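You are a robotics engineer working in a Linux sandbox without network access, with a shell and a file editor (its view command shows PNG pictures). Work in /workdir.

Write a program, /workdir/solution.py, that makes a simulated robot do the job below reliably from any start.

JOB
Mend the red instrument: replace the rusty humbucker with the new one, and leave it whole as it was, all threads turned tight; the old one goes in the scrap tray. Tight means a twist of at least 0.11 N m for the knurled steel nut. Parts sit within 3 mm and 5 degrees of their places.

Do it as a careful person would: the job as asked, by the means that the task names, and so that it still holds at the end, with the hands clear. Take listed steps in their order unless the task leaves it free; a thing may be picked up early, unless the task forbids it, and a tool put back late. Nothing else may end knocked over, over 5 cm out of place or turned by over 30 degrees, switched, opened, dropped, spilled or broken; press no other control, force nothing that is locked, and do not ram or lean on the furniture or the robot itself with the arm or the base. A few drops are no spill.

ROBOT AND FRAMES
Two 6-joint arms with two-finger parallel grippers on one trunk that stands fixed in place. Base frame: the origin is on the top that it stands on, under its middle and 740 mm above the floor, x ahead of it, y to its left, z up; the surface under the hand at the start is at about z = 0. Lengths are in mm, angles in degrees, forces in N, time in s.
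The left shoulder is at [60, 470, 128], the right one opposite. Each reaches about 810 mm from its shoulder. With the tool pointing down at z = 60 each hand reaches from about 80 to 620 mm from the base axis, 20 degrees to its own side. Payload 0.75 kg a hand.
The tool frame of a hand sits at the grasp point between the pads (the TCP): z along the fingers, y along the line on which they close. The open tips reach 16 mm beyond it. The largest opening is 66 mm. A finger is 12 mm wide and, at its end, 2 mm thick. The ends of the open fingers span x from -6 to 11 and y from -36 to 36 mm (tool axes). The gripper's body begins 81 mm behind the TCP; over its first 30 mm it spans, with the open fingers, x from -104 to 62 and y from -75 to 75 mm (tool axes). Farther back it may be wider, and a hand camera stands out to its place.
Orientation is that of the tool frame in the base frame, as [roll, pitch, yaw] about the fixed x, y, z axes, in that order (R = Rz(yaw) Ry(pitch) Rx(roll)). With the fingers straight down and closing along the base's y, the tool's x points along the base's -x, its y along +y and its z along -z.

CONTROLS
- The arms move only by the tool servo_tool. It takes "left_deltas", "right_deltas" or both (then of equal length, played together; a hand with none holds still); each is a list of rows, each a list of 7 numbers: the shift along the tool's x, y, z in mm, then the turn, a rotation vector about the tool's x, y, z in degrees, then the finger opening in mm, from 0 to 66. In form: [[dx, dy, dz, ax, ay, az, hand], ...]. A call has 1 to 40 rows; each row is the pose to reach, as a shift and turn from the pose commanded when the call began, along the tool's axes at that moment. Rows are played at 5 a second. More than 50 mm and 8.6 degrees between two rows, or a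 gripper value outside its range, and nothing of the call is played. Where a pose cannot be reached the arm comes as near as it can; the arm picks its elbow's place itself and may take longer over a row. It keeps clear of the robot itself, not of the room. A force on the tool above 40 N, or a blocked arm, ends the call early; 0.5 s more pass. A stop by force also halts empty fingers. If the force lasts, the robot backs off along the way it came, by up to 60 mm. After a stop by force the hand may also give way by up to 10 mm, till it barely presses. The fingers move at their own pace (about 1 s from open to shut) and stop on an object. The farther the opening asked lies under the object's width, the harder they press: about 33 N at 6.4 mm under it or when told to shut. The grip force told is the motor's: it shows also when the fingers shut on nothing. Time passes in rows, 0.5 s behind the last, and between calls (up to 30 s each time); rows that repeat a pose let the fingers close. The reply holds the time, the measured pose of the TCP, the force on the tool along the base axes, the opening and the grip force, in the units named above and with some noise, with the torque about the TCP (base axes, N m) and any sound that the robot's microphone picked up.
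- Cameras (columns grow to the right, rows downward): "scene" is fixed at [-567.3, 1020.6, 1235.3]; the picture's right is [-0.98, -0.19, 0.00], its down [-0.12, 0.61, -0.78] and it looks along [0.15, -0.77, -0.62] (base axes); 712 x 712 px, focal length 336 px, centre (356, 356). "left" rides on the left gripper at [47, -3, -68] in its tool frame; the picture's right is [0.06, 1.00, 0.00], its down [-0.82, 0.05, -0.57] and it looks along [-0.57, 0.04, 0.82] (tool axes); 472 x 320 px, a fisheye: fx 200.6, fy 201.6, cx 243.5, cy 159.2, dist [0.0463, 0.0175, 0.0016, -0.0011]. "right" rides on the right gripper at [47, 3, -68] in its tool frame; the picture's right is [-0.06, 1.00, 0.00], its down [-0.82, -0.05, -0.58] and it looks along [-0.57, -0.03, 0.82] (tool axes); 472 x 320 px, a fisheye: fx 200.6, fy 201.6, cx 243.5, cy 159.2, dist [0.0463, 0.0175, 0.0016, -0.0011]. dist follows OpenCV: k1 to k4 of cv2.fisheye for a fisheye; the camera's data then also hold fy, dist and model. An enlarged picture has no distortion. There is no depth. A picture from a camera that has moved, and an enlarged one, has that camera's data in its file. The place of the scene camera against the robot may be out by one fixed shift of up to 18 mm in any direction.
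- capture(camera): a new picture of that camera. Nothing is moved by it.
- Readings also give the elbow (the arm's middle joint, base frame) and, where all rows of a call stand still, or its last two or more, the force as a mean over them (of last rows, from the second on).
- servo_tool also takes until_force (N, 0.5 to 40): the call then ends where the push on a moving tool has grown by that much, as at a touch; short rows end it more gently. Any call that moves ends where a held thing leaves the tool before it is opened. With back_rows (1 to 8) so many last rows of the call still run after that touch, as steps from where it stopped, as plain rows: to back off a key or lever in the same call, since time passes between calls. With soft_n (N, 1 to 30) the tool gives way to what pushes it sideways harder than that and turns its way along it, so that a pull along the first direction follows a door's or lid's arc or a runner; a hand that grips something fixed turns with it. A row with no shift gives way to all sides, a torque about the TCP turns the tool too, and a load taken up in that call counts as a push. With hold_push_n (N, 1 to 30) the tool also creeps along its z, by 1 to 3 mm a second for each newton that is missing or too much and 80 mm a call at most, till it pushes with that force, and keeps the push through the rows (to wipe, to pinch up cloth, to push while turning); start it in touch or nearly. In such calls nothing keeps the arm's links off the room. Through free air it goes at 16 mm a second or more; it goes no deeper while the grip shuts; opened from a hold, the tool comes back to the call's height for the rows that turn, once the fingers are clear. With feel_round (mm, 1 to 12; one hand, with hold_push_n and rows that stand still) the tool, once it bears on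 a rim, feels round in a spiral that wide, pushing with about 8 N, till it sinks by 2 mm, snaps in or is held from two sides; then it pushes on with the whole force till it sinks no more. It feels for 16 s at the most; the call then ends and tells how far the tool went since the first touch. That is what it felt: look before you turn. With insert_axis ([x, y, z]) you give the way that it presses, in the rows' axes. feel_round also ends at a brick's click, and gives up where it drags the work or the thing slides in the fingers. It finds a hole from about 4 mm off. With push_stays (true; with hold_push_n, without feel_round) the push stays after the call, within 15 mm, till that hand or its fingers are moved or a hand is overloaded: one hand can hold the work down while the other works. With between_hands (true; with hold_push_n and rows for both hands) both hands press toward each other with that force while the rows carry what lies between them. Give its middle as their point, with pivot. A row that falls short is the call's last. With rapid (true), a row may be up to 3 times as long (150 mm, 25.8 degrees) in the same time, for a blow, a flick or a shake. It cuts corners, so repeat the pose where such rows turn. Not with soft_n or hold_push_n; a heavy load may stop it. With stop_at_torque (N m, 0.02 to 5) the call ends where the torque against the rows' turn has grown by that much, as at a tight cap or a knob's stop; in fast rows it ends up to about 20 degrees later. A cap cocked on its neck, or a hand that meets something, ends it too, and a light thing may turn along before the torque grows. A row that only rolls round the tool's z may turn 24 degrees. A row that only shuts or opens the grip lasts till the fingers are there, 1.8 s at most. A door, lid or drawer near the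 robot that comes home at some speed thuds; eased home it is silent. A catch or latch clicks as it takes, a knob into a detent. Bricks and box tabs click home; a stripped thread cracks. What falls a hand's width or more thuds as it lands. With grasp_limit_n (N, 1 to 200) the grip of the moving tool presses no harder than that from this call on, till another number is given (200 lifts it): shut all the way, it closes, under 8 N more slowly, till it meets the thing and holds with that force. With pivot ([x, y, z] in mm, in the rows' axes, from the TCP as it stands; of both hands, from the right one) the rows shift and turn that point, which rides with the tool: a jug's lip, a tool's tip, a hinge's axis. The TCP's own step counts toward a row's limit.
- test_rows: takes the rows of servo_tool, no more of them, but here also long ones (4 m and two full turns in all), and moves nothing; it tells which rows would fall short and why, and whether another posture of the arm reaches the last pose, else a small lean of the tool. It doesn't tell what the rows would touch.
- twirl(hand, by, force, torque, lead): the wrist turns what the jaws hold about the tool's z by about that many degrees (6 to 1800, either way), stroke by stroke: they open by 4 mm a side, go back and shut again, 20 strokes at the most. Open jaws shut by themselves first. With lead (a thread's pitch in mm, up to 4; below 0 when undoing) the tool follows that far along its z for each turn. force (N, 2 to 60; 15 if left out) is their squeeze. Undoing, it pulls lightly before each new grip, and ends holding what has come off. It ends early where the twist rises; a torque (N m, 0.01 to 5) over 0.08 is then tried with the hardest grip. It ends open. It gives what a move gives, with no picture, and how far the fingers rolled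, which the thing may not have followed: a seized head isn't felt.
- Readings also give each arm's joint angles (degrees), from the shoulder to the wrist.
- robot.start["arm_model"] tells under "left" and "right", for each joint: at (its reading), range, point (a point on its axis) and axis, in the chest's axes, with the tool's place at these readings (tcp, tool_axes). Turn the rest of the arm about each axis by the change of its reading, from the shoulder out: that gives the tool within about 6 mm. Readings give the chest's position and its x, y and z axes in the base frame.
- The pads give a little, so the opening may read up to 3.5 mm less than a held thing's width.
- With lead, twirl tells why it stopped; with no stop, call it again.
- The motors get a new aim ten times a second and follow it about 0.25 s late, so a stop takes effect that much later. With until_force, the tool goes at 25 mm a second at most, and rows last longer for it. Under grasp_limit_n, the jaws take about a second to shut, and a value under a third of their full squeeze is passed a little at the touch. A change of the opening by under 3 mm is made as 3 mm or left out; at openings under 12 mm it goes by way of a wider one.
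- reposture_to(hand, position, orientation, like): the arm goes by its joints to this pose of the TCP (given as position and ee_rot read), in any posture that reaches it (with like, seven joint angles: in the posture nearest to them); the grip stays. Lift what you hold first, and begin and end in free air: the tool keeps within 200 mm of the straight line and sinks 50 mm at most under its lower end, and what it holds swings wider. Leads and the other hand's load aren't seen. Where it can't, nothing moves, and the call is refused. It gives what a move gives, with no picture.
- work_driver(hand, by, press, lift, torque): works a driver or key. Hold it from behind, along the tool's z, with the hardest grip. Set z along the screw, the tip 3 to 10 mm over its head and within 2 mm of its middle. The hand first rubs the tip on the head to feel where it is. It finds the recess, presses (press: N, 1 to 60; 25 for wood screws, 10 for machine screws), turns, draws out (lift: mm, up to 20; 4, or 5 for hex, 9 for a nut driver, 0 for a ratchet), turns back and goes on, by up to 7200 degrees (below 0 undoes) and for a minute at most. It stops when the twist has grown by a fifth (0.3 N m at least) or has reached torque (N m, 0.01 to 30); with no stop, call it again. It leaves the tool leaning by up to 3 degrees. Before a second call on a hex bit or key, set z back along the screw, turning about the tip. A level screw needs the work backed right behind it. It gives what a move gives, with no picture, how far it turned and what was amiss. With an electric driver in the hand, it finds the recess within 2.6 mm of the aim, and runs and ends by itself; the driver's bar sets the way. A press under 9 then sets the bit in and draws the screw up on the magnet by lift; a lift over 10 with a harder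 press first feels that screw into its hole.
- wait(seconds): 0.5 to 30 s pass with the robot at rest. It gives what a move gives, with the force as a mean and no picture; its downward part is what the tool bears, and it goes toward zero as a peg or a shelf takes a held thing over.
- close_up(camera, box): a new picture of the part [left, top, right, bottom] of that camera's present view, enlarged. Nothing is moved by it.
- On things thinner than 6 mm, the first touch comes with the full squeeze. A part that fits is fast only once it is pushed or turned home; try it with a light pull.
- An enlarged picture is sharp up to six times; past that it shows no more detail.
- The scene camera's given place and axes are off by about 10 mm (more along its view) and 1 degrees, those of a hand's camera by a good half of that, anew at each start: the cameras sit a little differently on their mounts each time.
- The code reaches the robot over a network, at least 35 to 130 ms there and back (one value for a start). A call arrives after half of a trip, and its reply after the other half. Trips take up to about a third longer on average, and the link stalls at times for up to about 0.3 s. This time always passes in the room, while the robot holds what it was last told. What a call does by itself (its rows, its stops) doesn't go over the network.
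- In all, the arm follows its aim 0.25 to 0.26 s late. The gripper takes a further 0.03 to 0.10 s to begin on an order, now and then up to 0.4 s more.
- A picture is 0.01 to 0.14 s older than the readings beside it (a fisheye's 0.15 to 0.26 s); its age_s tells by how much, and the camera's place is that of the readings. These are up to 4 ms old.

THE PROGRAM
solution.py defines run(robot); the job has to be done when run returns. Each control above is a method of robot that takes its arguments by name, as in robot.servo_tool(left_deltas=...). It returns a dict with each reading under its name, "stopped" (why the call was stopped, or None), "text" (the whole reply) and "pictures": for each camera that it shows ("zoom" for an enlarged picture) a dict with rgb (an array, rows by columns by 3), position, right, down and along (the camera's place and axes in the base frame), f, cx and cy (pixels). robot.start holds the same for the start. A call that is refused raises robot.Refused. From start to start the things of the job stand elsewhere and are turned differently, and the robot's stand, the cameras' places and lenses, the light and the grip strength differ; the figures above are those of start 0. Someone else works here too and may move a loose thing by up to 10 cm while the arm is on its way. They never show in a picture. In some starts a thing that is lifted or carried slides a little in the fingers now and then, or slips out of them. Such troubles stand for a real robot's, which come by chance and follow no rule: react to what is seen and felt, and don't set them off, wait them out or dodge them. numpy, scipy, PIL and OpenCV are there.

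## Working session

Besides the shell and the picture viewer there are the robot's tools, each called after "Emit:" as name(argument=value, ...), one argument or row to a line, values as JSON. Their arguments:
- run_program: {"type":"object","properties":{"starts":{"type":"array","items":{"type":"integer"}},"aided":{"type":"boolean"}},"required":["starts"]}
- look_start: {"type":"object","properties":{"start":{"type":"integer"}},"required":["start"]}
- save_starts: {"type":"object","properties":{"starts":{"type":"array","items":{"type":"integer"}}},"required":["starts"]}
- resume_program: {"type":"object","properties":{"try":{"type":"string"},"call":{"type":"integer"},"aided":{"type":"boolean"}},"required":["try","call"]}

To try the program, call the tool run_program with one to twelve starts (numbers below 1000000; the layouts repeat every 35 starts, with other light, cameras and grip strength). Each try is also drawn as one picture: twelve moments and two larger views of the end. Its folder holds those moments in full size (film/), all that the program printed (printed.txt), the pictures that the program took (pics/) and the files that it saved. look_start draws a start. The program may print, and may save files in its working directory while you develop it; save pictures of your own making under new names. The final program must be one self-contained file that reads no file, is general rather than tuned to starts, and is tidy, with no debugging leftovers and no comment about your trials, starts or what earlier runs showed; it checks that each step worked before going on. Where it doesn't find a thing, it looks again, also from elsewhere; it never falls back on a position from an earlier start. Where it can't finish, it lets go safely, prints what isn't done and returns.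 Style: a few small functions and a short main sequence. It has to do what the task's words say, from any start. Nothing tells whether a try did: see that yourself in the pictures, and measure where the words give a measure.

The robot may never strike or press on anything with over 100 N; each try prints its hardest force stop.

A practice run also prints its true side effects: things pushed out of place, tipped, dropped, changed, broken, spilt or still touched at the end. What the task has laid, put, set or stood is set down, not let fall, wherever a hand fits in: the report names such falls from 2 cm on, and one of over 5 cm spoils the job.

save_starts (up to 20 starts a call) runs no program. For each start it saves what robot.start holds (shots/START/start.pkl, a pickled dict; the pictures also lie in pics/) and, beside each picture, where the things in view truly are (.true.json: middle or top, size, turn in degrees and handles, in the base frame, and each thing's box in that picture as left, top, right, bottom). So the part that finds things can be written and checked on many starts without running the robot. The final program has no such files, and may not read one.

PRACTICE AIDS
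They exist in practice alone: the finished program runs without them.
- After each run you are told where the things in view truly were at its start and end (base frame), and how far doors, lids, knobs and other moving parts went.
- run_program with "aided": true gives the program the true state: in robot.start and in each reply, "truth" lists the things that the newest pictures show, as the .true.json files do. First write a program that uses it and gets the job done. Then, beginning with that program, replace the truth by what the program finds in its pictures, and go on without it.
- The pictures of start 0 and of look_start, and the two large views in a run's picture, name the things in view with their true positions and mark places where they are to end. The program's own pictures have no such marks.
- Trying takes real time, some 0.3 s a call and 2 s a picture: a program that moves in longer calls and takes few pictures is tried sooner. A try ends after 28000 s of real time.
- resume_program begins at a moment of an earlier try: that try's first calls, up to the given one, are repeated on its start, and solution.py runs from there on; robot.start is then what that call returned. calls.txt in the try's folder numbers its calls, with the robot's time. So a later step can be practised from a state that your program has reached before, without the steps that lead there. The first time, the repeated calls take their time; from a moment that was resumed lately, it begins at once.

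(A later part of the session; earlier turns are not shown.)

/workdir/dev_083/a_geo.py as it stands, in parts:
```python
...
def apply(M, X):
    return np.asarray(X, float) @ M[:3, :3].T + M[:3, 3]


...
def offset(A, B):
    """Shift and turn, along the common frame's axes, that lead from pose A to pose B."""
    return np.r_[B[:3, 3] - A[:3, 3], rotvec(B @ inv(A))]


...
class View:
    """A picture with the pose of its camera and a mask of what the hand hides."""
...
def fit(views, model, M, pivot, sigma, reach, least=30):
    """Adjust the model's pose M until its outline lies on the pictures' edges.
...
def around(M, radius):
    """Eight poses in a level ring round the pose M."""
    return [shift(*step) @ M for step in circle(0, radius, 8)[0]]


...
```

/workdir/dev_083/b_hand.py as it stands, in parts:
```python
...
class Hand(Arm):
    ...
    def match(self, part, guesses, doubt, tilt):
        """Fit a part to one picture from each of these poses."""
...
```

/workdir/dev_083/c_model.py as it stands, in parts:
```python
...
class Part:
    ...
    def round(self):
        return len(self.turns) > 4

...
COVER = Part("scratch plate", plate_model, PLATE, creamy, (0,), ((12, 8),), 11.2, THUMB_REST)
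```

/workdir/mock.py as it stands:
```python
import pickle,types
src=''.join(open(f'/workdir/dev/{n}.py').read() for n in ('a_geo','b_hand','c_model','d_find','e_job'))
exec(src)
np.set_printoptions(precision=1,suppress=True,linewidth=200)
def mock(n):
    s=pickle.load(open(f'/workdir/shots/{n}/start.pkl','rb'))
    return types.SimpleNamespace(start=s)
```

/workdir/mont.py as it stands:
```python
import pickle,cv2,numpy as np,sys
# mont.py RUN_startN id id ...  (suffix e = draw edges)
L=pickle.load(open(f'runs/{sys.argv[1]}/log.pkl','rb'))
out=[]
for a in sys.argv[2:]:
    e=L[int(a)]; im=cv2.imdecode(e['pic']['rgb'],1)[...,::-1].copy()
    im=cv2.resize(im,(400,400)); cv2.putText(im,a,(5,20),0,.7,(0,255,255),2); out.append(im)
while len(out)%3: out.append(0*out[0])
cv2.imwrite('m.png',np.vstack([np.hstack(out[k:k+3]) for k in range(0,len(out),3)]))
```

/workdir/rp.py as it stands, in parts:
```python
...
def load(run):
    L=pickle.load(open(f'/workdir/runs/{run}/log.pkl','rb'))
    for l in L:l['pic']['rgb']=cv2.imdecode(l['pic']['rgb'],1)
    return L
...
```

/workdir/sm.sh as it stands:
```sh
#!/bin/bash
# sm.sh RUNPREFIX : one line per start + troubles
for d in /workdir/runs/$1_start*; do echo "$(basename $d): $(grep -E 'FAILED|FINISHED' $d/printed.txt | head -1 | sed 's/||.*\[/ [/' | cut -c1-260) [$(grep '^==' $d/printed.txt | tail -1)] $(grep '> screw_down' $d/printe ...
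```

```bash
cd /workdir; ./sm.sh 083; for d in runs/083_start*; do grep '> free_spot' $d/printed.txt | awk '{gsub(/[\[\]]/," "); printf "(%d,%d) ",$3,$4}'; echo; done
```

```text
083_start178: FINISHED [== clear call 1188] 0.185 0.185 0.200  2 snaps 
083_start179: FINISHED [== clear call 1127] 0.195 0.185 0.185  2 snaps 
 knob0 found [248.2 180.9 3.5 0.3 0.3] mid [248. 181. 12.] true []
083_start180: FINISHED [== clear call 1204] 0.185 0.195 0.200  2 snaps 
083_start181: FINISHED [== clear call 1176] 0.190 0.200 0.210  2 snaps 
083_start182: FINISHED [== clear call 1168] 0.205 0.205 0.190  2 snaps 
083_start183: FINISHED [== clear call 1242] 0.190 0.205 0.185  2 snaps 
083_start184: FINISHED [== clear call 1126] 0.190 0.185 0.185  2 snaps 
083_start185: FINISHED [== clear call 1259] 0.150 0.185 0.190  2 snaps 
 new found [ 183.2 -353.7 -1.8 19. 0.8] mid [ 183. -354. 11.] true []
 new found [ 181.5 -353.1 -1.7 18.6 0.9] mid [ 182. -353. 11.] true []
 nut0  nut is not where it was
 nut0 found [209. 231.1 0.2 -0.6 1.2] mid [209. 231. 4.] true []
 knob0  knob has turned in the fingers
083_start186: FAILED refit the left hand does not get hold of the scratch plate  ['run', 'carry_out', 'refit_plate', 'handle'] [== refit call 636]  0 snaps 
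 lift found [360.1 -7.7 16. 5.3 4.8] mid [346. 20. 70.] true []
 lift  scratch plate is not where it was
 lift found [362.6 -7.8 16.1 5.9 4.8] mid [348. 20. 70.] true []
 scrap found [360.6 -13.8 35.7 0.4 0.6] mid [361. -14. 49.] true []
     25  refit > see_held False
 refit  scratch plate does not go into its place
     25  refit > see_held False
 refit  scratch plate does not go into its place
     25  refit > see_held False
 refit  scratch plate does not go into its place
     25  refit > see_held False
 refit  scratch plate does not go into its place
     25  refit > see_held False
 refit  scratch plate does not go into its place
     25  refit > see_held False
 refit  scratch plate does not go into its place
 refit Beginning the step again: the left hand does not get hold of the scratch plate
     25  refit > see_held False
 refit  scratch plate does not go into its place
     25  refit > see_held False
 refit  scratch plate does not go into its place
     25  refit > see_held False
 refit  scratch plate does not go into its place
     25  refit > see_held False
 refit  scratch plate does not go into its place
     25  refit > see_held False
 refit  scratch plate does not go into its place
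     25  refit > see_held False
 refit  scratch plate does not go into its place
 refit Beginning the step again: the left hand does not get hold of the scratch plate
     25  refit > see_held False
 refit  scratch plate does not go into its place
     25  refit > see_held False
 refit  scratch plate does not go into its place
     25  refit > see_held False
 refit  scratch plate does not go into its place
     25  refit > see_held False
 refit  scratch plate does not go into its place
     25  refit > see_held False
 refit  scratch plate does not go into its place
     25  refit > see_held False
 refit  scratch plate does not go into its place
 refit Beginning the step again: the left hand does not get hold of the scratch plate
     25  refit > see_held False
 refit  scratch plate does not go into its place
     25  refit > see_held False
 refit  scratch plate does not go into its place
     25  refit > see_held False
 refit  scratch plate does not go into its place
     25  refit > see_held False
 refit  scratch plate does not go into its place
     25  refit > see_held False
 refit  scratch plate does not go into its place
     25  refit > see_held False
 refit  scratch plate does not go into its place
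083_start187: FINISHED [== clear call 1139] 0.190 0.190 0.185  2 snaps 
 knob0  knob is not where it was
 knob0 found [182.3 124.8 1. 5.2 0.9] mid [182. 125. 10.] true []
083_start188: FINISHED [== clear call 1325] 0.180 0.195 0.170  2 snaps 
 lift found [366.9 -13.2 13.4 2.7 10.3] mid [353. 24. 61.] true []
 nut0  nut is not where it was
 nut0 found [209. 235.9 0.7 -0.1 11.3] mid [209. 235. 5.] true []
 nut0  nut does not lie as it was set down
 nut0 found [ 165.6 150.5 -0.8 -104.4 0.5] mid [166. 151. 3.] true []
083_start189: FINISHED [== clear call 1243] 0.200 0.185 0.185  2 snaps 
(250,174) (232,130) (202,182) (304,168) (204,230) (222,-346) 
(250,176) (232,132) (202,186) (302,172) (184,142) 
(244,178) (198,192) (206,144) (296,182) (196,242) 
(248,174) (232,130) (298,164) (198,184) (182,140) (226,-346) 
(250,178) (220,140) (202,188) (302,172) (202,238) 
(240,172) (222,130) (286,160) (190,172) (194,220) (220,-348) (286,164) 
(244,180) (196,192) (228,134) (294,176) (180,144) 
(244,170) (228,124) (196,184) (296,166) (180,140) (244,172) 
(240,176) (192,182) (288,166) (212,134) (192,232) (224,-344) 
(246,180) (208,206) (208,150) (300,186) (212,104) 
(248,180) (218,142) (202,196) (300,166) (200,246) (170,162) (248,182) 
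(244,170) (228,126) (196,180) (294,158) (198,230) 
```

```bash
cd /workdir; awk '/^== lift/,/^== scrap/' runs/083_start186/printed.txt | cut -c1-190 | head -70; awk '/^== refit/,0' runs/083_start186/printed.txt | cut -c1-170 | head -30
```

```text
== lift call 383
  l rise [190.3 232.6 136. ] miss [ 1.6 -0.5 -2.3] [ 0.3 -0.1  0.3] gap 27.2 c384 
  l travel [426.3  29.7 133.9] miss [ 1.1 -1.6  7.5] [-0.6 -0.7  0.2] gap 24.4 c385 
  l travel [426.3  29.7 122.3] miss [ 0.3 -0.4 -1. ] [ 0.  -0.1  0.3] gap 24.4 c386 
   fit closed_model #[78, 79] share 0.96 ev 11.8 d [7.72 1.   6.43] [-1.24 -1.53  0.78]
 > fix True [-8.3  -1.17 -7.93  3.73 -2.29 -2.02]
   fit plate_model #[80] share 0.93 ev 7.4 d [-0.2  -0.14  0.04] [-0.01 -0.1   0.17]
  l rise [418.6  30.6 134. ] miss [1.4 0.2 6.4] [-0.7 -0.4  0.3] gap 24.4 c390 
  l travel [426.2  10.8 133.9] miss [-0.   0.5  3.9] [-0.6 -0.1  0.3] gap 24.4 c391 
  l travel [426.2  10.8  89.6] miss [1.3 0.2 4.2] [-0.3 -0.4 -0.1] gap 24.4 c392 
   fit closed_model #[81, 82] share 0.91 ev 8.3 d [ 0.93  0.48 -0.4 ] [0.03 0.   0.25]
 > fix True [-9.23 -1.65 -7.53  3.69 -2.31 -2.26]
   fit plate_model #[83] share 0.89 ev 5.0 d [0.01 0.18 0.14] [ 0.18  0.01 -0.01]
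  l feel [426.3  -0.1  70.6] miss [-1.1 -0.9 -0.2] [ 0.1  0.1 -0.3] gap 24.4 c396 
  l home_in [426.2  -0.   70.6] miss [-0.9 -1.2 -0.2] [-0.1 -0.  -0.1] gap 24.4 c397 
  l home_in [426.    0.2  70.9] miss [-1.2 -0.9 -0. ] [-0.  -0.  -0.1] gap 24.4 c398 
  l home_in [426.    0.2  70.9] miss [-1.1 -0.8  0.1] [-0.   0.  -0.1] gap 24.4 c399 
  l home_in [426.1   0.2  70.8] miss [-1.1 -0.9  0. ] [-0.   0.  -0.1] gap 24.4 c400 
  l home_in [426.1   0.2  70.8] miss [-1.1 -0.9  0. ] [-0.   0.  -0.1] gap 24.4 c401 
  l home_in [426.1   0.2  70.8] miss [-1.1 -0.9  0. ] [-0.   0.  -0.1] gap 24.4 c402 
  l home_in [426.1   0.2  70.8] miss [-1.1 -0.9  0. ] [-0.   0.  -0.1] gap 24.4 c403 
  l home_in [426.1   0.2  70.8] miss [-1.4 -0.3  0. ] [ 0.1  0.2 -0.2] gap 24.4 c404 
  l home_in [426.4  -0.3  70.5] miss [-1.1 -0.7 -0.1] [ 0.1  0.  -0.1] gap 24.4 c405 
  l home_in [426.4  -0.3  70.5] miss [-1.1 -0.8 -0.2] [-0.   0.  -0.1] gap 24.4 c406 
  l home_in [426.4  -0.3  70.5] miss [-1.1 -0.8 -0.3] [ 0.1 -0.  -0.1] gap 24.4 c407 
  l home_in [426.3  -0.3  70.5] miss [-1.  -0.8 -0.1] [ 0.  -0.  -0.3] gap 24.4 c408 
  l grip at [427.1   0.9  70.9] j6 -56.0 F [3.0, -1.3, 2.5] Tz -0.1 gap 11.0 c409 
  l take [427.1   0.9 100.9] miss [ 1.1 -1.2  7.1] [-0.6 -0.2  0.3] gap 11.0 c410 
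Trying again: the scratch plate slipped out of the fingers
  l grip at [424.9   3.5 130.1] j6 -50.5 F [-2.4, 2.7, -1.0] Tz 0.05 gap 11.0 c413 
  l travel [424.9   3.5 130.1] miss [0. 0. 0.] [-0. -0.  0.] gap 65.8 c414 
   fit open_model #[84, 85] share 0.57 ev 2.7 d [-5.5  -8.33  0.39] [ 0.78 -0.17  0.39]
 > fix False [-9.23 -1.65 -7.53  3.69 -2.31 -2.26]
   fit plate_model #[86] share 1.00 ev 7.0 d [ 3.17 -0.39  3.8 ] [-11.18   4.18   5.52]
   fit plate_model #[86] share 0.99 ev 6.9 d [ 3.22 -0.37 -4.79] [-7.24 -4.17  5.34]
   fit plate_model #[86] share 0.99 ev 6.9 d [ 3.19 -0.38  4.69] [ 9.67 -3.35  4.64]
   fit plate_model #[86] share 1.00 ev 7.0 d [ 3.19 -0.38  3.81] [12.79  5.3   4.56]
   fit plate_model #[86] share 0.99 ev 6.9 d [ 3.21 -0.37 -4.08] [ 8.89 13.6   4.77]
   fit plate_model #[86] share 0.87 ev 5.4 d [ 3.93  1.06 -4.76] [-8.01 12.49  5.56]
   fit plate_model #[87] share 0.99 ev 7.2 d [0.09 0.01 3.86] [-11.35   3.64   0.57]
   fit plate_model #[87] share 0.99 ev 7.2 d [ 0.12  0.02 -4.75] [-7.06 -4.48  0.35]
   fit plate_model #[87] share 0.99 ev 7.2 d [0.08 0.01 4.73] [ 9.8  -2.93 -0.34]
   fit plate_model #[87] share 0.99 ev 7.2 d [0.07 0.01 3.85] [12.53  5.83 -0.41]
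   fit plate_model #[87] share 0.99 ev 7.2 d [ 0.1   0.02 -4.05] [ 8.27 13.97 -0.19]
   fit plate_model #[87] share 1.00 ev 7.2 d [ 0.08  0.   -3.49] [-0.52 16.71  0.18]
   fit plate_model #[87] share 1.00 ev 7.2 d [ 0.11  0.02 -5.93] [-8.63 12.42  0.52]
   fit plate_model #[87] share 0.99 ev 7.2 d [ 9.91  9.88 19.56] [0.56 4.76 0.08]
 > search scratch plate [360.1  -7.7  16.    5.3   4.8] mid [346.  20.  70.] true []
  l travel [431.4  38.9 134. ] miss [-0.5 -0.5  2.2] [-0.2 -0.1 -0.1] gap 25.8 c419 
  l travel [431.4  38.9 133.3] miss [-0.1  0.   1.2] [-0.2 -0.2 -0.1] gap 25.8 c420 
   fit open_model #[88, 89] share 0.47 ev 0.3 d [-1.23 -6.25  3.04] [-2.2  -0.72  0.25]
   fit open_model #[88, 89] share 0.65 ev 3.4 d [-7.42 -8.54 -4.47] [0.92 3.8  5.17]
 > fix False [-9.23 -1.65 -7.53  3.69 -2.31 -2.26]
   fit plate_model #[90] share 1.00 ev 8.3 d [ 0.81 -0.51  0.35] [-0.12 -0.25  0.23]
  l travel [431.1  20.2 100.8] miss [-0.9  0.3  0.8] [-0.2 -0.2 -0. ] gap 25.8 c424 
   fit open_model #[91, 92] share 0.54 ev 1.3 d [11.01 -3.08  5.44] [-4.24  1.83  4.46]
   fit open_model #[91, 92] share 0.76 ev 4.6 d [ -5.36 -15.34  -4.61] [7.48 7.04 2.64]
 > fix True [-3.64 13.95 -4.26 -3.71 -9.57 -4.52]
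   fit plate_model #[93] share 0.33 ev -1.5 d [-1.95  3.18 -3.35] [0.35 3.48 1.1 ]
Trying again: the scratch plate is not where it was
  l rise [438.3  36.5 132.8] miss [1.1 0.8 3.4] [-0.4 -0.2  0.2] gap 25.8 c428 
  l travel [310.  80. 200.] miss [-0.9  0.3  1.3] [ 0.3 -0.1  0.1] gap 65.8 c429 
  l travel [310.  80. 200.] miss [ 0.4  0.8 -1.4] [ 0.2 -0.1  0. ] gap 65.8 c430 
   fit open_model #[94, 95] share 0.74 ev 6.7 d [-1.99 12.82 -7.01] [-6.25 -5.81 -4.64]
   fit open_model #[94, 95] share 0.74 ev 6.7 d [-2.17 12.99 -8.08] [-6.42 -6.03 -4.67]
 > fix True [ 0.36  0.4   2.    2.84 -3.43 -0.19]
   fit plate_model #[96] share 0.99 ev 10.2 d [ 1.41  0.63 19.63] [0.16 4.84 0.41]
   fit plate_model #[96] share 0.99 ev 10.2 d [1.42 0.63 3.88] [-11.75   3.63   0.91]
   fit plate_model #[96] share 0.99 ev 10.2 d [ 1.42  0.63 -4.74] [-7.4  -4.46  0.72]
   fit plate_model #[96] share 0.99 ev 10.2 d [ 1.42  0.63 -3.45] [ 1.37 -7.11  0.34]
== refit call 636
  r rise [360.7 -12.8 136. ] miss [-0.  -0.2 -2.7] [-0.1  0.1 -0.1] gap 48.4 c637 
  r travel [ 235.9 -130.7  170. ] miss [-0.9 -0.3 -7.1] [-1.   0.5  0.1] gap 66.0 c638 
 > tune right sag [ 0.07 -0.8  -0.59 -0.05  0.02 -0.16] friction [0.17 0.7  0.42 0.12 0.31 0.14]
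  r travel [ 235.9 -130.7  170. ] miss [0.7 0.4 0.2] [0.1 0.  0.2] gap 66.0 c644 
   fit open_model #[150, 151] share 0.91 ev 10.8 d [-6.09  3.43 -1.61] [-0.92 -0.05 -1.  ]
 > fix True [ 0.76  1.93 -3.68 -1.98 -4.79 -1.84]
  l travel [426.4  -0.1 133.8] miss [ 7.3 -1.5  7. ] [-0.5  0.3  0.9] gap 11.0 c648 
 > tune left sag [-0.02 -1.26 -0.67  0.33  0.02  0.31] friction [0.09 0.83 0.45 0.24 0.18 0.14]
  l travel [426.4  -0.1 121.9] miss [ 0.4  0.9 -1.4] [ 0.1 -0.1 -0. ] gap 11.0 c654 
   fit plate_model #[152] share 0.08 ev -6.8 d [ 0.16 -1.07 -2.04] [-3.34 -1.5   0.21]
   fit plate_model #[153] share 0.26 ev -3.6 d [-6.22  3.97 -0.8 ] [ -8.35  -5.35 -12.06]
 > see_held False [ 0.32 -0.18  0.28  0.23  0.16  0.02]
  l feel [426.4  -0.1 103.9] miss [-1.4  2.  -8.9] [ 1.2 -0.4 -0.7] gap 11.0 c657 
  l home_in [426.4  -0.1 104. ] miss [-1.6  2.6 -6.6] [ 1.3 -0.  -0.9] gap 11.0 c658 
  l home_in [426.4  -0.1 104. ] miss [-1.   2.1 -6.5] [ 0.9 -0.1 -0.5] gap 11.0 c659 
  l home_in [426.4  -0.1 104. ] miss [-1.1  2.  -6.3] [ 1.1 -0.4 -0.7] gap 11.0 c660 
  l home_in [426.4  -0.1 104. ] miss [-1.  2. -6.] [ 1.2 -0.4 -0.7] gap 11.0 c661 
  l home_in [426.4  -0.1 104. ] miss [-0.7  1.6 -6. ] [ 0.9 -0.4 -0.5] gap 11.0 c662 
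  l home_in [426.4  -0.1 104. ] miss [-0.7  1.9 -5.8] [ 0.9 -0.3 -0.7] gap 11.0 c663 
  l home_in [426.4  -0.1 104. ] miss [-0.8  1.8 -5.8] [ 1.  -0.3 -0.8] gap 11.0 c664 
  l home_in [426.4  -0.1 104. ] miss [-0.7  1.9 -5.8] [ 0.8 -0.4 -0.5] gap 11.0 c665 
  l home_in [426.4  -0.1 104. ] miss [-1.4  2.  -5.9] [ 1.  -0.2 -0.7] gap 11.0 c666 
  l home_in [426.4  -0.1 104. ] miss [-1.5  2.  -5.9] [ 1.  -0.3 -0.8] gap 11.0 c667 
  l home_in [426.4  -0.1 104. ] miss [-1.5  1.8 -5.9] [ 1.  -0.4 -0.9] gap 11.0 c668 
  l home_in [426.4  -0.1 104. ] miss [-1.3  1.5 -5.9] [ 1.  -0.5 -0.9] gap 11.0 c669 
   fit plate_model #[154] share 0.09 ev -6.6 d [-0.46 -1.03 -3.22] [ 0.37 -0.03  0.69]
   fit plate_model #[155] share 0.23 ev -4.1 d [-13.93  -2.54  -2.05] [ 1.48  3.42 -3.77]
 > see_held False [ 0.32 -0.18  0.28  0.23  0.16  0.02]
  l feel [426.4  -0.1  99.9] miss [ -1.8   1.9 -10. ] [ 1.2 -0.3 -1. ] gap 11.0 c672 
```

```bash
cd /workdir; awk '/^== lift/,/^== scrap/' runs/083_start186/printed.txt | cut -c1-190 | tail -n +71 | grep -v 'home_in\|fit plate_model #\[9[67]\]' | head -30; rm -f m.png; python3 mont.py 083_start186 86 91 96 100 152 153
```

```text
 > search scratch plate [362.6  -7.8  16.1   5.9   4.8] mid [348.  20.  70.] true []
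  l travel [433.5  40.4 133.9] miss [ 0.   1.6 -0.8] [-0.  -0.3 -0.1] gap 25.8 c435 
  l travel [433.5  40.4 133. ] miss [-0.3  1.9 -0.8] [0.1 0.  0.1] gap 25.8 c436 
   fit open_model #[98, 99] share 0.52 ev 1.2 d [ 1.21  1.88 -3.86] [ 0.08 -0.1   1.26]
   fit open_model #[98, 99] share 0.69 ev 4.3 d [  3.65 -20.24  -8.85] [-3.63  1.89  4.02]
 > fix True [-2.19 20.26 12.02  6.36 -5.41 -4.27]
   fit plate_model #[100] share 0.62 ev 2.8 d [-3.78 16.31  0.35] [ 2.21  0.78 -2.33]
   fit plate_model #[101] share 0.77 ev 4.8 d [-7.38 27.32 16.23] [ 3.05 -3.41 -1.55]
  l travel [441.3  44.9 121.2] miss [ 0.5  0.1 -1.3] [0.2 0.1 0.1] gap 25.8 c441 
   fit open_model #[102, 103] share 0.66 ev 3.0 d [-2.8  -0.19  0.46] [-0.84  0.42 -0.31]
   fit open_model #[102, 103] share 0.74 ev 4.3 d [-5.88  4.11 -7.61] [-3.02  1.82  2.47]
 > fix True [ 3.26 15.51 19.57  9.33 -7.26 -6.78]
   fit plate_model #[104] share 0.99 ev 6.3 d [ 3.66 -0.32  3.27] [ 3.01 -1.76 -3.15]
  l feel [444.1  29.3 106.6] miss [-1.1  1.5 -3.2] [ 0.7  0.4 -0.3] gap 25.8 c445 
  l grip at [444.   29.4 107.2] j6 -51.0 F [-2.0, 1.9, 0.4] Tz 0.02 gap 11.2 c448 
  l take [444.   29.4 137.2] miss [-0.2 -0.1  3.6] [-0.4 -0.2  0.2] gap 11.0 c449 
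  l travel [384.9 209.6 134.9] miss [ 0.8  0.3 -4.1] [-0.   0.5 -0.1] gap 11.0 c450 
 > tune left sag [ 0.07 -0.85 -0.45  0.3  -0.09  0.27] friction [0.11 0.74 0.47 0.14 0.18 0.21]
  l travel [384.9 209.6 134.9] miss [ 0.1 -0.1  1.4] [-0.1 -0.  -0.2] gap 11.0 c456 
== scrap call 456
```

View /workdir/m.png

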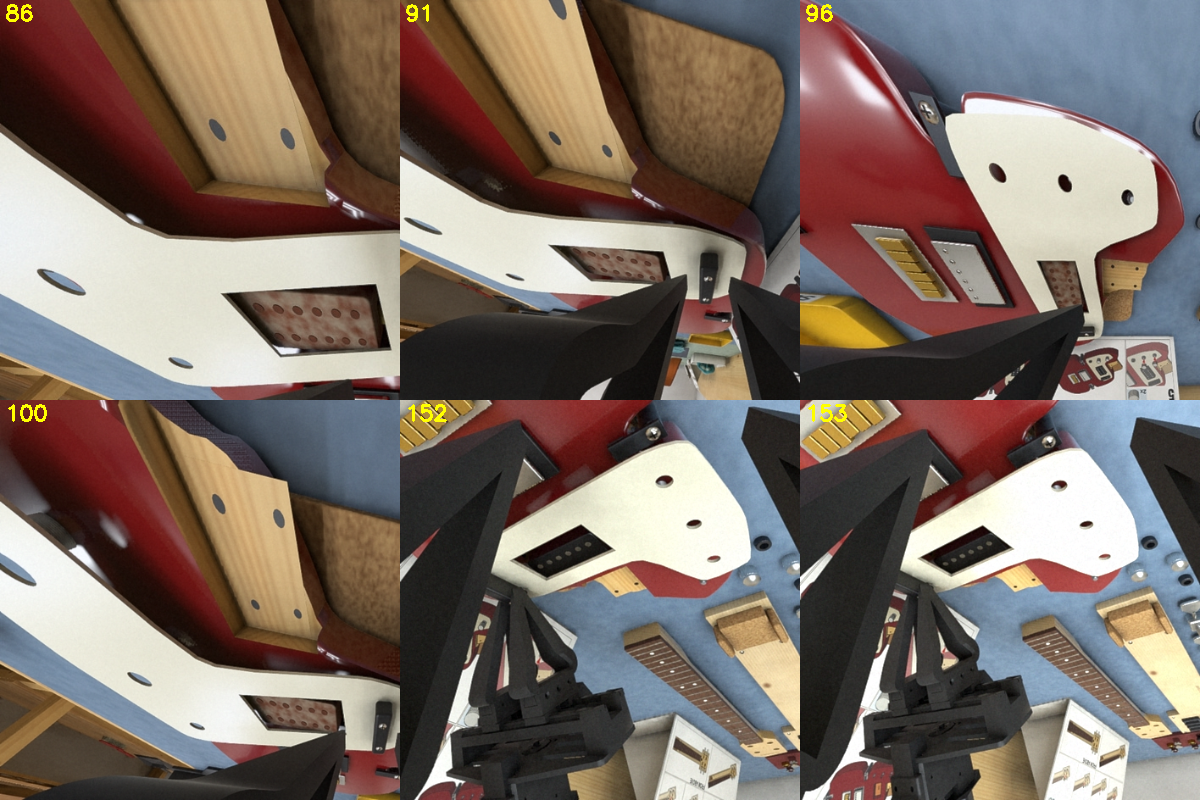

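```bash
cd /workdir; cat > q33.py <<'E'
import re,glob,numpy as np
rows=[]
for f in sorted(glob.glob('runs/0[5-8]*_start*/printed.txt')):
    run=f.split('/')[1]
    if not (54<=int(run[:3])): continue
    tag='';last=[]
    for l in open(f):
        if l.startswith('=='):tag=l.split()[1]
        m=re.match(r'\s+fit (closed|open)_model #\[.*?\] share (\S+) ev (\S+) d \[(.*?)\] \[(.*?)\]',l)
        if m:last.append((float(m[2]),float(m[3]),np.linalg.norm(np.array(m[4].split(),float)),np.linalg.norm(np.array(m[5].split(),float)),m[1]))
        elif l.startswith(' > fix'):
            if 'True' in l and last:
                e=np.array(l.split('[')[1].split(']')[0].split(),float)
                rows.append((run,tag,*max(last),np.linalg.norm(e[:3]),np.linalg.norm(e[3:])))
            last=[]
A=np.array([r[2:6]+r[7:] for r in rows]);print(len(A))
for lo,hi in((.68,.75),(.75,.8),(.8,.85),(.85,.9),(.9,1.01)):
    m=(A[:,0]>=lo)&(A[:,0]<hi);print(lo,m.sum(),'ev',np.percentile(A[m,1],[0,5,50]).round(1),'dshift',np.percentile(A[m,2],[50,95,100]).round(1),'drot',np.percentile(A[m,3],[50,95,100]).round(1),'err',np.percentile(A[m,4],[50,99,100]).round(1),np.percentile(A[m,5],[50,99,100]).round(1))
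for r in rows:
    if (r[2]<.8 and (r[4]>8 or r[5]>3)) or r[8]>9 or r[7]>24:print(r[0],r[1],r[6],*np.round([r[2],r[3],r[4],r[5],r[7],r[8]],2))
E
python3 q33.py | head -70
```

```text
5116
0.68 93 ev [3.2 3.9 5.7] dshift [ 1.6  8.5 22.4] drot [ 0.9  4.4 10.7] err [ 6.  23.8 25.2] [ 3.9 11.1 13.6]
0.75 115 ev [3.8 5.1 6.6] dshift [ 1.2  9.2 16.9] drot [ 0.7  3.4 10.6] err [ 5.9 18.1 18.5] [ 3.7  8.4 11.2]
0.8 253 ev [4.3 5.6 7.9] dshift [ 1.2  8.1 12.9] drot [ 0.5  2.9 11.1] err [ 5.2 15.9 17.1] [ 3.5  8.4 12.2]
0.85 650 ev [4.4 6.  9.5] dshift [ 1.9  8.1 17.4] drot [0.6 3.1 7.8] err [ 3.2 16.4 18.9] [ 3.7 10.  10.5]
0.9 4005 ev [ 5.4  7.5 10.3] dshift [ 0.9  7.4 23. ] drot [0.4 2.9 8.3] err [ 2.4 16.2 26.7] [ 3.6 10.1 10.8]
054_start112 nut0 closed 0.76 6.4 0.42 4.1 1.78 2.28
054_start118 nut0 closed 0.77 6.6 0.32 3.83 0.34 4.67
054_start121 supplies closed 0.79 7.5 14.36 3.23 14.36 3.23
055_start130 find closed 0.93 9.1 11.95 0.77 26.73 7.56
057_start134 new open 0.73 6.0 4.36 3.22 7.5 6.16
057_start138 find closed 0.96 8.7 15.23 2.47 24.29 2.58
057_start138 pull0 closed 0.9 9.1 1.09 2.81 3.09 10.12
057_start138 pull0 closed 1.0 10.8 1.41 2.66 2.59 9.82
057_start138 pull0 closed 0.98 10.4 0.99 0.57 1.91 10.17
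057_start138 pull1 closed 0.89 9.5 2.74 2.82 3.15 10.09
057_start138 pull1 closed 1.0 12.3 2.39 2.32 3.52 9.63
057_start138 pull1 closed 1.0 11.5 0.72 0.46 3.41 9.95
057_start138 undo0 closed 0.89 9.5 2.31 2.17 3.12 10.08
057_start138 undo0 closed 1.0 9.7 1.92 2.81 2.11 10.03
057_start138 undo0 closed 0.99 10.1 1.09 0.52 2.43 10.26
057_start138 undo1 closed 0.89 9.4 3.2 2.65 3.47 10.14
057_start138 undo1 closed 1.0 11.6 2.77 2.23 3.54 9.79
057_start138 undo1 closed 1.0 10.9 0.6 0.46 3.24 10.05
057_start138 undo2 closed 0.88 9.4 2.7 2.39 3.02 10.08
057_start138 undo2 closed 1.0 10.7 2.96 2.25 4.19 9.5
057_start138 undo2 closed 1.0 10.3 0.6 0.5 3.96 9.79
057_start138 lift closed 0.95 11.7 8.45 3.56 7.97 10.44
057_start138 lift closed 0.85 7.7 1.11 0.14 9.0 10.54
057_start138 nut0 closed 0.98 7.4 9.51 3.84 1.41 10.68
057_start138 nut0 closed 0.99 7.4 0.9 0.26 1.61 10.72
057_start138 nut0 closed 0.99 8.0 0.28 0.23 1.42 10.75
057_start138 nut0 closed 0.82 7.1 1.6 1.57 0.9 12.17
057_start138 nut1 closed 1.0 10.8 3.41 2.34 3.28 10.48
057_start138 nut1 closed 0.94 9.4 0.92 0.34 4.09 10.48
057_start138 nut1 closed 0.96 9.5 0.5 0.16 3.62 10.53
057_start138 nut1 closed 0.8 7.4 3.34 2.16 3.8 11.8
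057_start138 nut2 closed 0.89 9.3 3.29 4.5 4.09 10.38
057_start138 nut2 closed 1.0 9.2 3.96 2.4 4.48 10.05
057_start138 nut2 closed 1.0 9.2 0.32 0.55 4.27 10.26
057_start138 nut2 closed 1.0 9.1 0.2 0.06 4.14 10.29
057_start138 nut2 closed 1.0 9.4 0.11 0.18 4.14 10.31
057_start138 nut2 closed 1.0 9.3 0.09 0.1 4.19 10.36
057_start138 nut2 closed 1.0 10.5 1.54 0.34 4.99 10.32
057_start138 knob0 closed 1.0 7.8 4.63 1.36 0.99 10.49
057_start138 knob0 closed 0.98 7.5 1.09 0.42 0.98 10.74
057_start138 knob0 closed 0.98 8.2 0.79 0.18 0.59 10.76
057_start138 knob0 closed 0.99 11.0 1.37 0.21 0.81 10.73
057_start138 knob0 closed 0.99 10.6 0.32 0.11 0.87 10.77
057_start138 knob1 closed 0.98 10.9 2.82 0.94 3.05 10.47
057_start138 knob1 closed 0.92 9.3 0.81 0.28 3.59 10.52
057_start138 knob1 closed 0.91 9.2 0.16 0.15 3.73 10.53
057_start138 knob1 closed 0.97 11.1 0.83 0.35 3.48 10.35
057_start138 knob1 closed 0.99 11.7 0.47 0.21 3.08 10.35
057_start139 nut1 closed 0.71 5.5 1.49 3.17 4.09 7.77
057_start139 nut2 closed 0.76 7.8 9.37 2.97 3.51 7.22
057_start142 nut0 closed 0.78 6.0 0.63 5.19 0.53 8.49
057_start142 nut1 closed 0.74 5.9 1.52 4.37 2.39 7.55
066_start150 nut1 closed 0.7 5.3 0.85 4.4 1.15 2.65
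067_start160 nut1 closed 0.75 6.1 1.44 3.08 2.98 5.38
067_start165 find closed 0.91 9.3 12.01 0.7 25.54 7.41
072_start168 supplies closed 0.79 5.7 7.33 5.33 8.36 7.0
072_start171 nut1 closed 0.69 5.0 0.87 4.23 1.28 7.5
072_start173 pull0 closed 0.85 9.9 1.74 2.67 2.63 9.93
072_start173 pull0 closed 0.98 9.8 1.3 2.36 2.66 9.86
072_start173 pull0 closed 0.99 9.3 1.13 0.46 2.62 10.1
072_start173 pull1 closed 0.85 10.6 2.18 2.33 2.5 9.91
072_start173 pull1 closed 1.0 12.6 2.16 1.94 3.42 9.63
072_start173 pull1 closed 1.0 11.6 1.55 0.5 2.0 9.96
072_start173 undo0 closed 0.86 10.6 2.33 2.34 2.54 9.96
```

```bash
cd /workdir; cat >> q33.py <<'E'
print('REJECTED')
for r in rows:
    if r[3]<3+np.hypot(r[4],r[5])/6:print(r[0],r[1],r[6],*np.round([r[2],r[3],r[4],r[5],r[7],r[8]],2))
E
python3 q33.py | sed -n '/REJECTED/,$p'; grep -c 'Beginning the step' runs/0[5-8]*/printed.txt | grep -v ':0'; grep -c 'does not go into' runs/0[5-8]*/printed.txt | grep -v ':0'
cat > q34.py <<'E'
exec(open('/workdir/rp.py').read().split("if __name__")[0])
L=pickle.load(open('runs/083_start186/log.pkl','rb'))
import time
for i in (153,155,157):
    l=L[i];l['pic']['rgb']=cv2.imdecode(l['pic']['rgb'],1);f=l['fits'][0]
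    v=View(l['pic'],f['camera']);v.hidden=np.unpackbits(f['hidden'])[:v.hidden.size].reshape(v.hidden.shape);v.gap=l['gap']
    M=f['M0'];dist=norm(apply(M,COVER.hull).mean(0)-v.camera[:3,3])
    for doubt in (10,15):
        r=[COVER.fit(v,N,(doubt,)*3+(12,12,max(12,1+doubt)),12+3*doubt*v.lens['f']/dist) for N in [M]+around(M,2*doubt)]
        print(i,doubt,[round(float(m.evidence),1) for m in r],offset(M,max(r,key=lambda m:m.evidence).pose))
E
OMP_NUM_THREADS=1 python3 q34.py
```

```text
REJECTED
054_start112 supplies closed 0.77 3.9 6.24 0.85 4.58 2.27
059_start134 knob1 closed 0.73 3.7 7.41 2.12 7.96 3.7
072_start171 knob1 closed 0.72 3.2 6.8 1.98 5.89 3.63
081_start9 drop closed 0.71 3.8 5.84 1.23 8.87 1.54
082_start14 pull0 closed 0.76 3.8 11.79 5.04 9.38 5.14
082_start2 supplies closed 0.71 5.9 17.35 4.68 17.35 4.68
083_start186 lift open 0.76 4.6 16.89 10.61 15.03 11.22
083_start186 lift open 0.69 4.3 22.39 5.74 23.66 9.38
083_start186 lift open 0.74 4.3 10.46 4.31 25.18 13.63
083_start188 lift open 0.69 3.2 10.2 10.74 11.29 10.88
runs/051_start103/printed.txt:1
runs/051_start105/printed.txt:3
runs/051_start107/printed.txt:4
runs/051_start108/printed.txt:4
runs/053_start107/printed.txt:1
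runs/054_start111/printed.txt:3
runs/057_start134/printed.txt:3
runs/057_start136/printed.txt:3
runs/059_start134/printed.txt:3
runs/067_start159/printed.txt:3
runs/073_start0/printed.txt:3
runs/077_start0/printed.txt:1
runs/083_start186/printed.txt:3
runs/051_start105/printed.txt:16
runs/057_start134/printed.txt:15
runs/083_start186/printed.txt:24
153 10 [-2.7, -4.8, -4.4, -3.6, -3.7, -2.3, 9.1, 9.1, -4.0] [-16.94 -33.28 -19.82  -7.1    4.31   4.73]
153 15 [-2.5, -4.7, -4.7, -4.2, -4.2, -4.4, 9.3, 9.1, -2.9] [-16.94 -33.28 -19.82  -7.09   4.31   4.73]
155 10 [8.5, -4.7, -4.9, -3.4, -3.5, -2.9, 8.5, 8.5, 8.0] [-19.73 -23.73 -20.58   1.92   5.68   3.59]
155 15 [8.5, -4.8, -4.9, -2.8, -3.1, 8.5, 8.5, 8.5, -4.0] [-19.74 -23.74 -20.58   1.91   5.68   3.59]
157 10 [8.6, -5.0, -5.1, -3.1, -3.9, 8.7, 8.6, 8.4, 8.3] [-20.15 -23.37 -19.92   1.75   6.08   3.19]
157 15 [8.5, -4.9, -5.0, -3.3, -3.5, 8.6, 8.4, 8.5, -3.7] [-20.16 -23.36 -19.93   1.75   6.08   3.16]
```

```bash
cd /workdir && ls && wc -l dev/* && cat build.sh final.sh drops.sh ed.py
```

```text
__pycache__
b1.py
b2.py
b3.py
b4.py
b5.py
ba1.pkl
ba2.pkl
ba3.pkl
bf.py
build.sh
dev
dev_043b
dev_046
dev_049
dev_050
dev_052
dev_055
dev_061
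dev_066
dev_069
dev_072
dev_083
dl.sh
drops.sh
e1.py
ed.py
f1.pkl
f1.py
f1init.pkl
final.sh
fitlib.py
fs.py
geo.py
j1.py
j2.py
j3.py
k1.py
k2.py
k3.py
k4.py
l2.py
lay.py
lm.py
m.png
m2.png
mock.py
mont.py
o.py
p1.pkl
p1.py
p2.pkl
p2.py
p2m.py
p3.pkl
p3.py
p4.pkl
p4.py
p5.py
p6.py
p7.py
p8.pkl
p8.py
pfit.py
pics
pl.py
pm.py
pr.sh
q1.py
q10.py
q11.py
q12.py
q13.py
q14.py
q15.py
q16.py
q17.py
q17_knob.pkl
q17_new.pkl
q18.py
q19.py
q2.py
q20.py
q21.py
q21_knob.pkl
q21_new.pkl
q21_nut.pkl
q21_rusty.pkl
q22.py
q23.py
q24.py
q25.py
q26.py
q27.py
q28.py
q29.py
q3.py
q30.py
q31.py
q32.py
q33.py
q34.py
q4.py
q5.py
q6.py
q7.py
q8.py
q9.py
r1.pkl
r1.py
res.py
rings.pkl
rp.py
runs
s1.py
sh.py
shots
sm.sh
solution.py
st.sh
start0
t5.py
tdrop.py
tdrop2.py
tdrop3.py
top.py
tr.py
troll.py
u1.pkl
u1.py
unused.py
   372 dev/a_geo.py
   353 dev/b_hand.py
   247 dev/b_hand_old.py
   205 dev/c_model.py
    26 dev/c_model_old.py
   150 dev/d_find.py
   649 dev/e_job.py
    40 dev/t1.py
    59 dev/t10.py
   115 dev/t11.py
    27 dev/t12.py
    39 dev/t2.py
    77 dev/t3.py
   115 dev/t4.py
   153 dev/t5.py
    13 dev/t6.py
    34 dev/t7.py
    44 dev/t8.py
    42 dev/t9.py
    65 dev/x0.py
   141 dev/z_debug.py
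  2966 total
#!/bin/bash
# build.sh [STOP step]
cd /workdir; cat dev/a_geo.py dev/b_hand.py dev/c_model.py dev/d_find.py dev/e_job.py dev/z_debug.py > solution.py
[ -n "$1" ] && echo "STOP = ('$1',)" >> solution.py
python3 -c "exec(open('solution.py').read())"
#!/bin/bash
cd /workdir; cat dev/a_geo.py dev/b_hand.py dev/c_model.py dev/d_find.py dev/e_job.py > solution.py
python3 -c "exec(open('solution.py').read())"
#!/bin/bash
# drops.sh P : build with self-made drops in every step (dev only)
cd /workdir; ./build.sh $2
cat >> solution.py <<F
P_ = $1
DROPS = dict(pull0=(P_,15,280,0), pull1=(P_,15,280,0), undo0=(P_,10,280,0), undo1=(P_,10,280,0), undo2=(P_,10,280,0), lift=(P_,10,200,0), scrap=(P_,10,280,0),
             new=(P_,10,380,0), refit=(P_,10,250,0), nut0=(P_,10,330,0), nut1=(P_,10,330,0), nut2=(P_,10,330,0), knob0=(P_,10,330,0), knob1=(P_,10,330,0))
F
def sub(p,*pairs):
    p='/workdir/dev/'+p+'.py';s=open(p).read()
    for a,b in pairs:
        if isinstance(a,tuple):
            i=s.index(a[0]);j=s.index(a[1],i);s=s[:i]+b+s[j:]
        else:
            assert a in s,a
            s=s.replace(a,b)
    open(p,'w').write(s)
```

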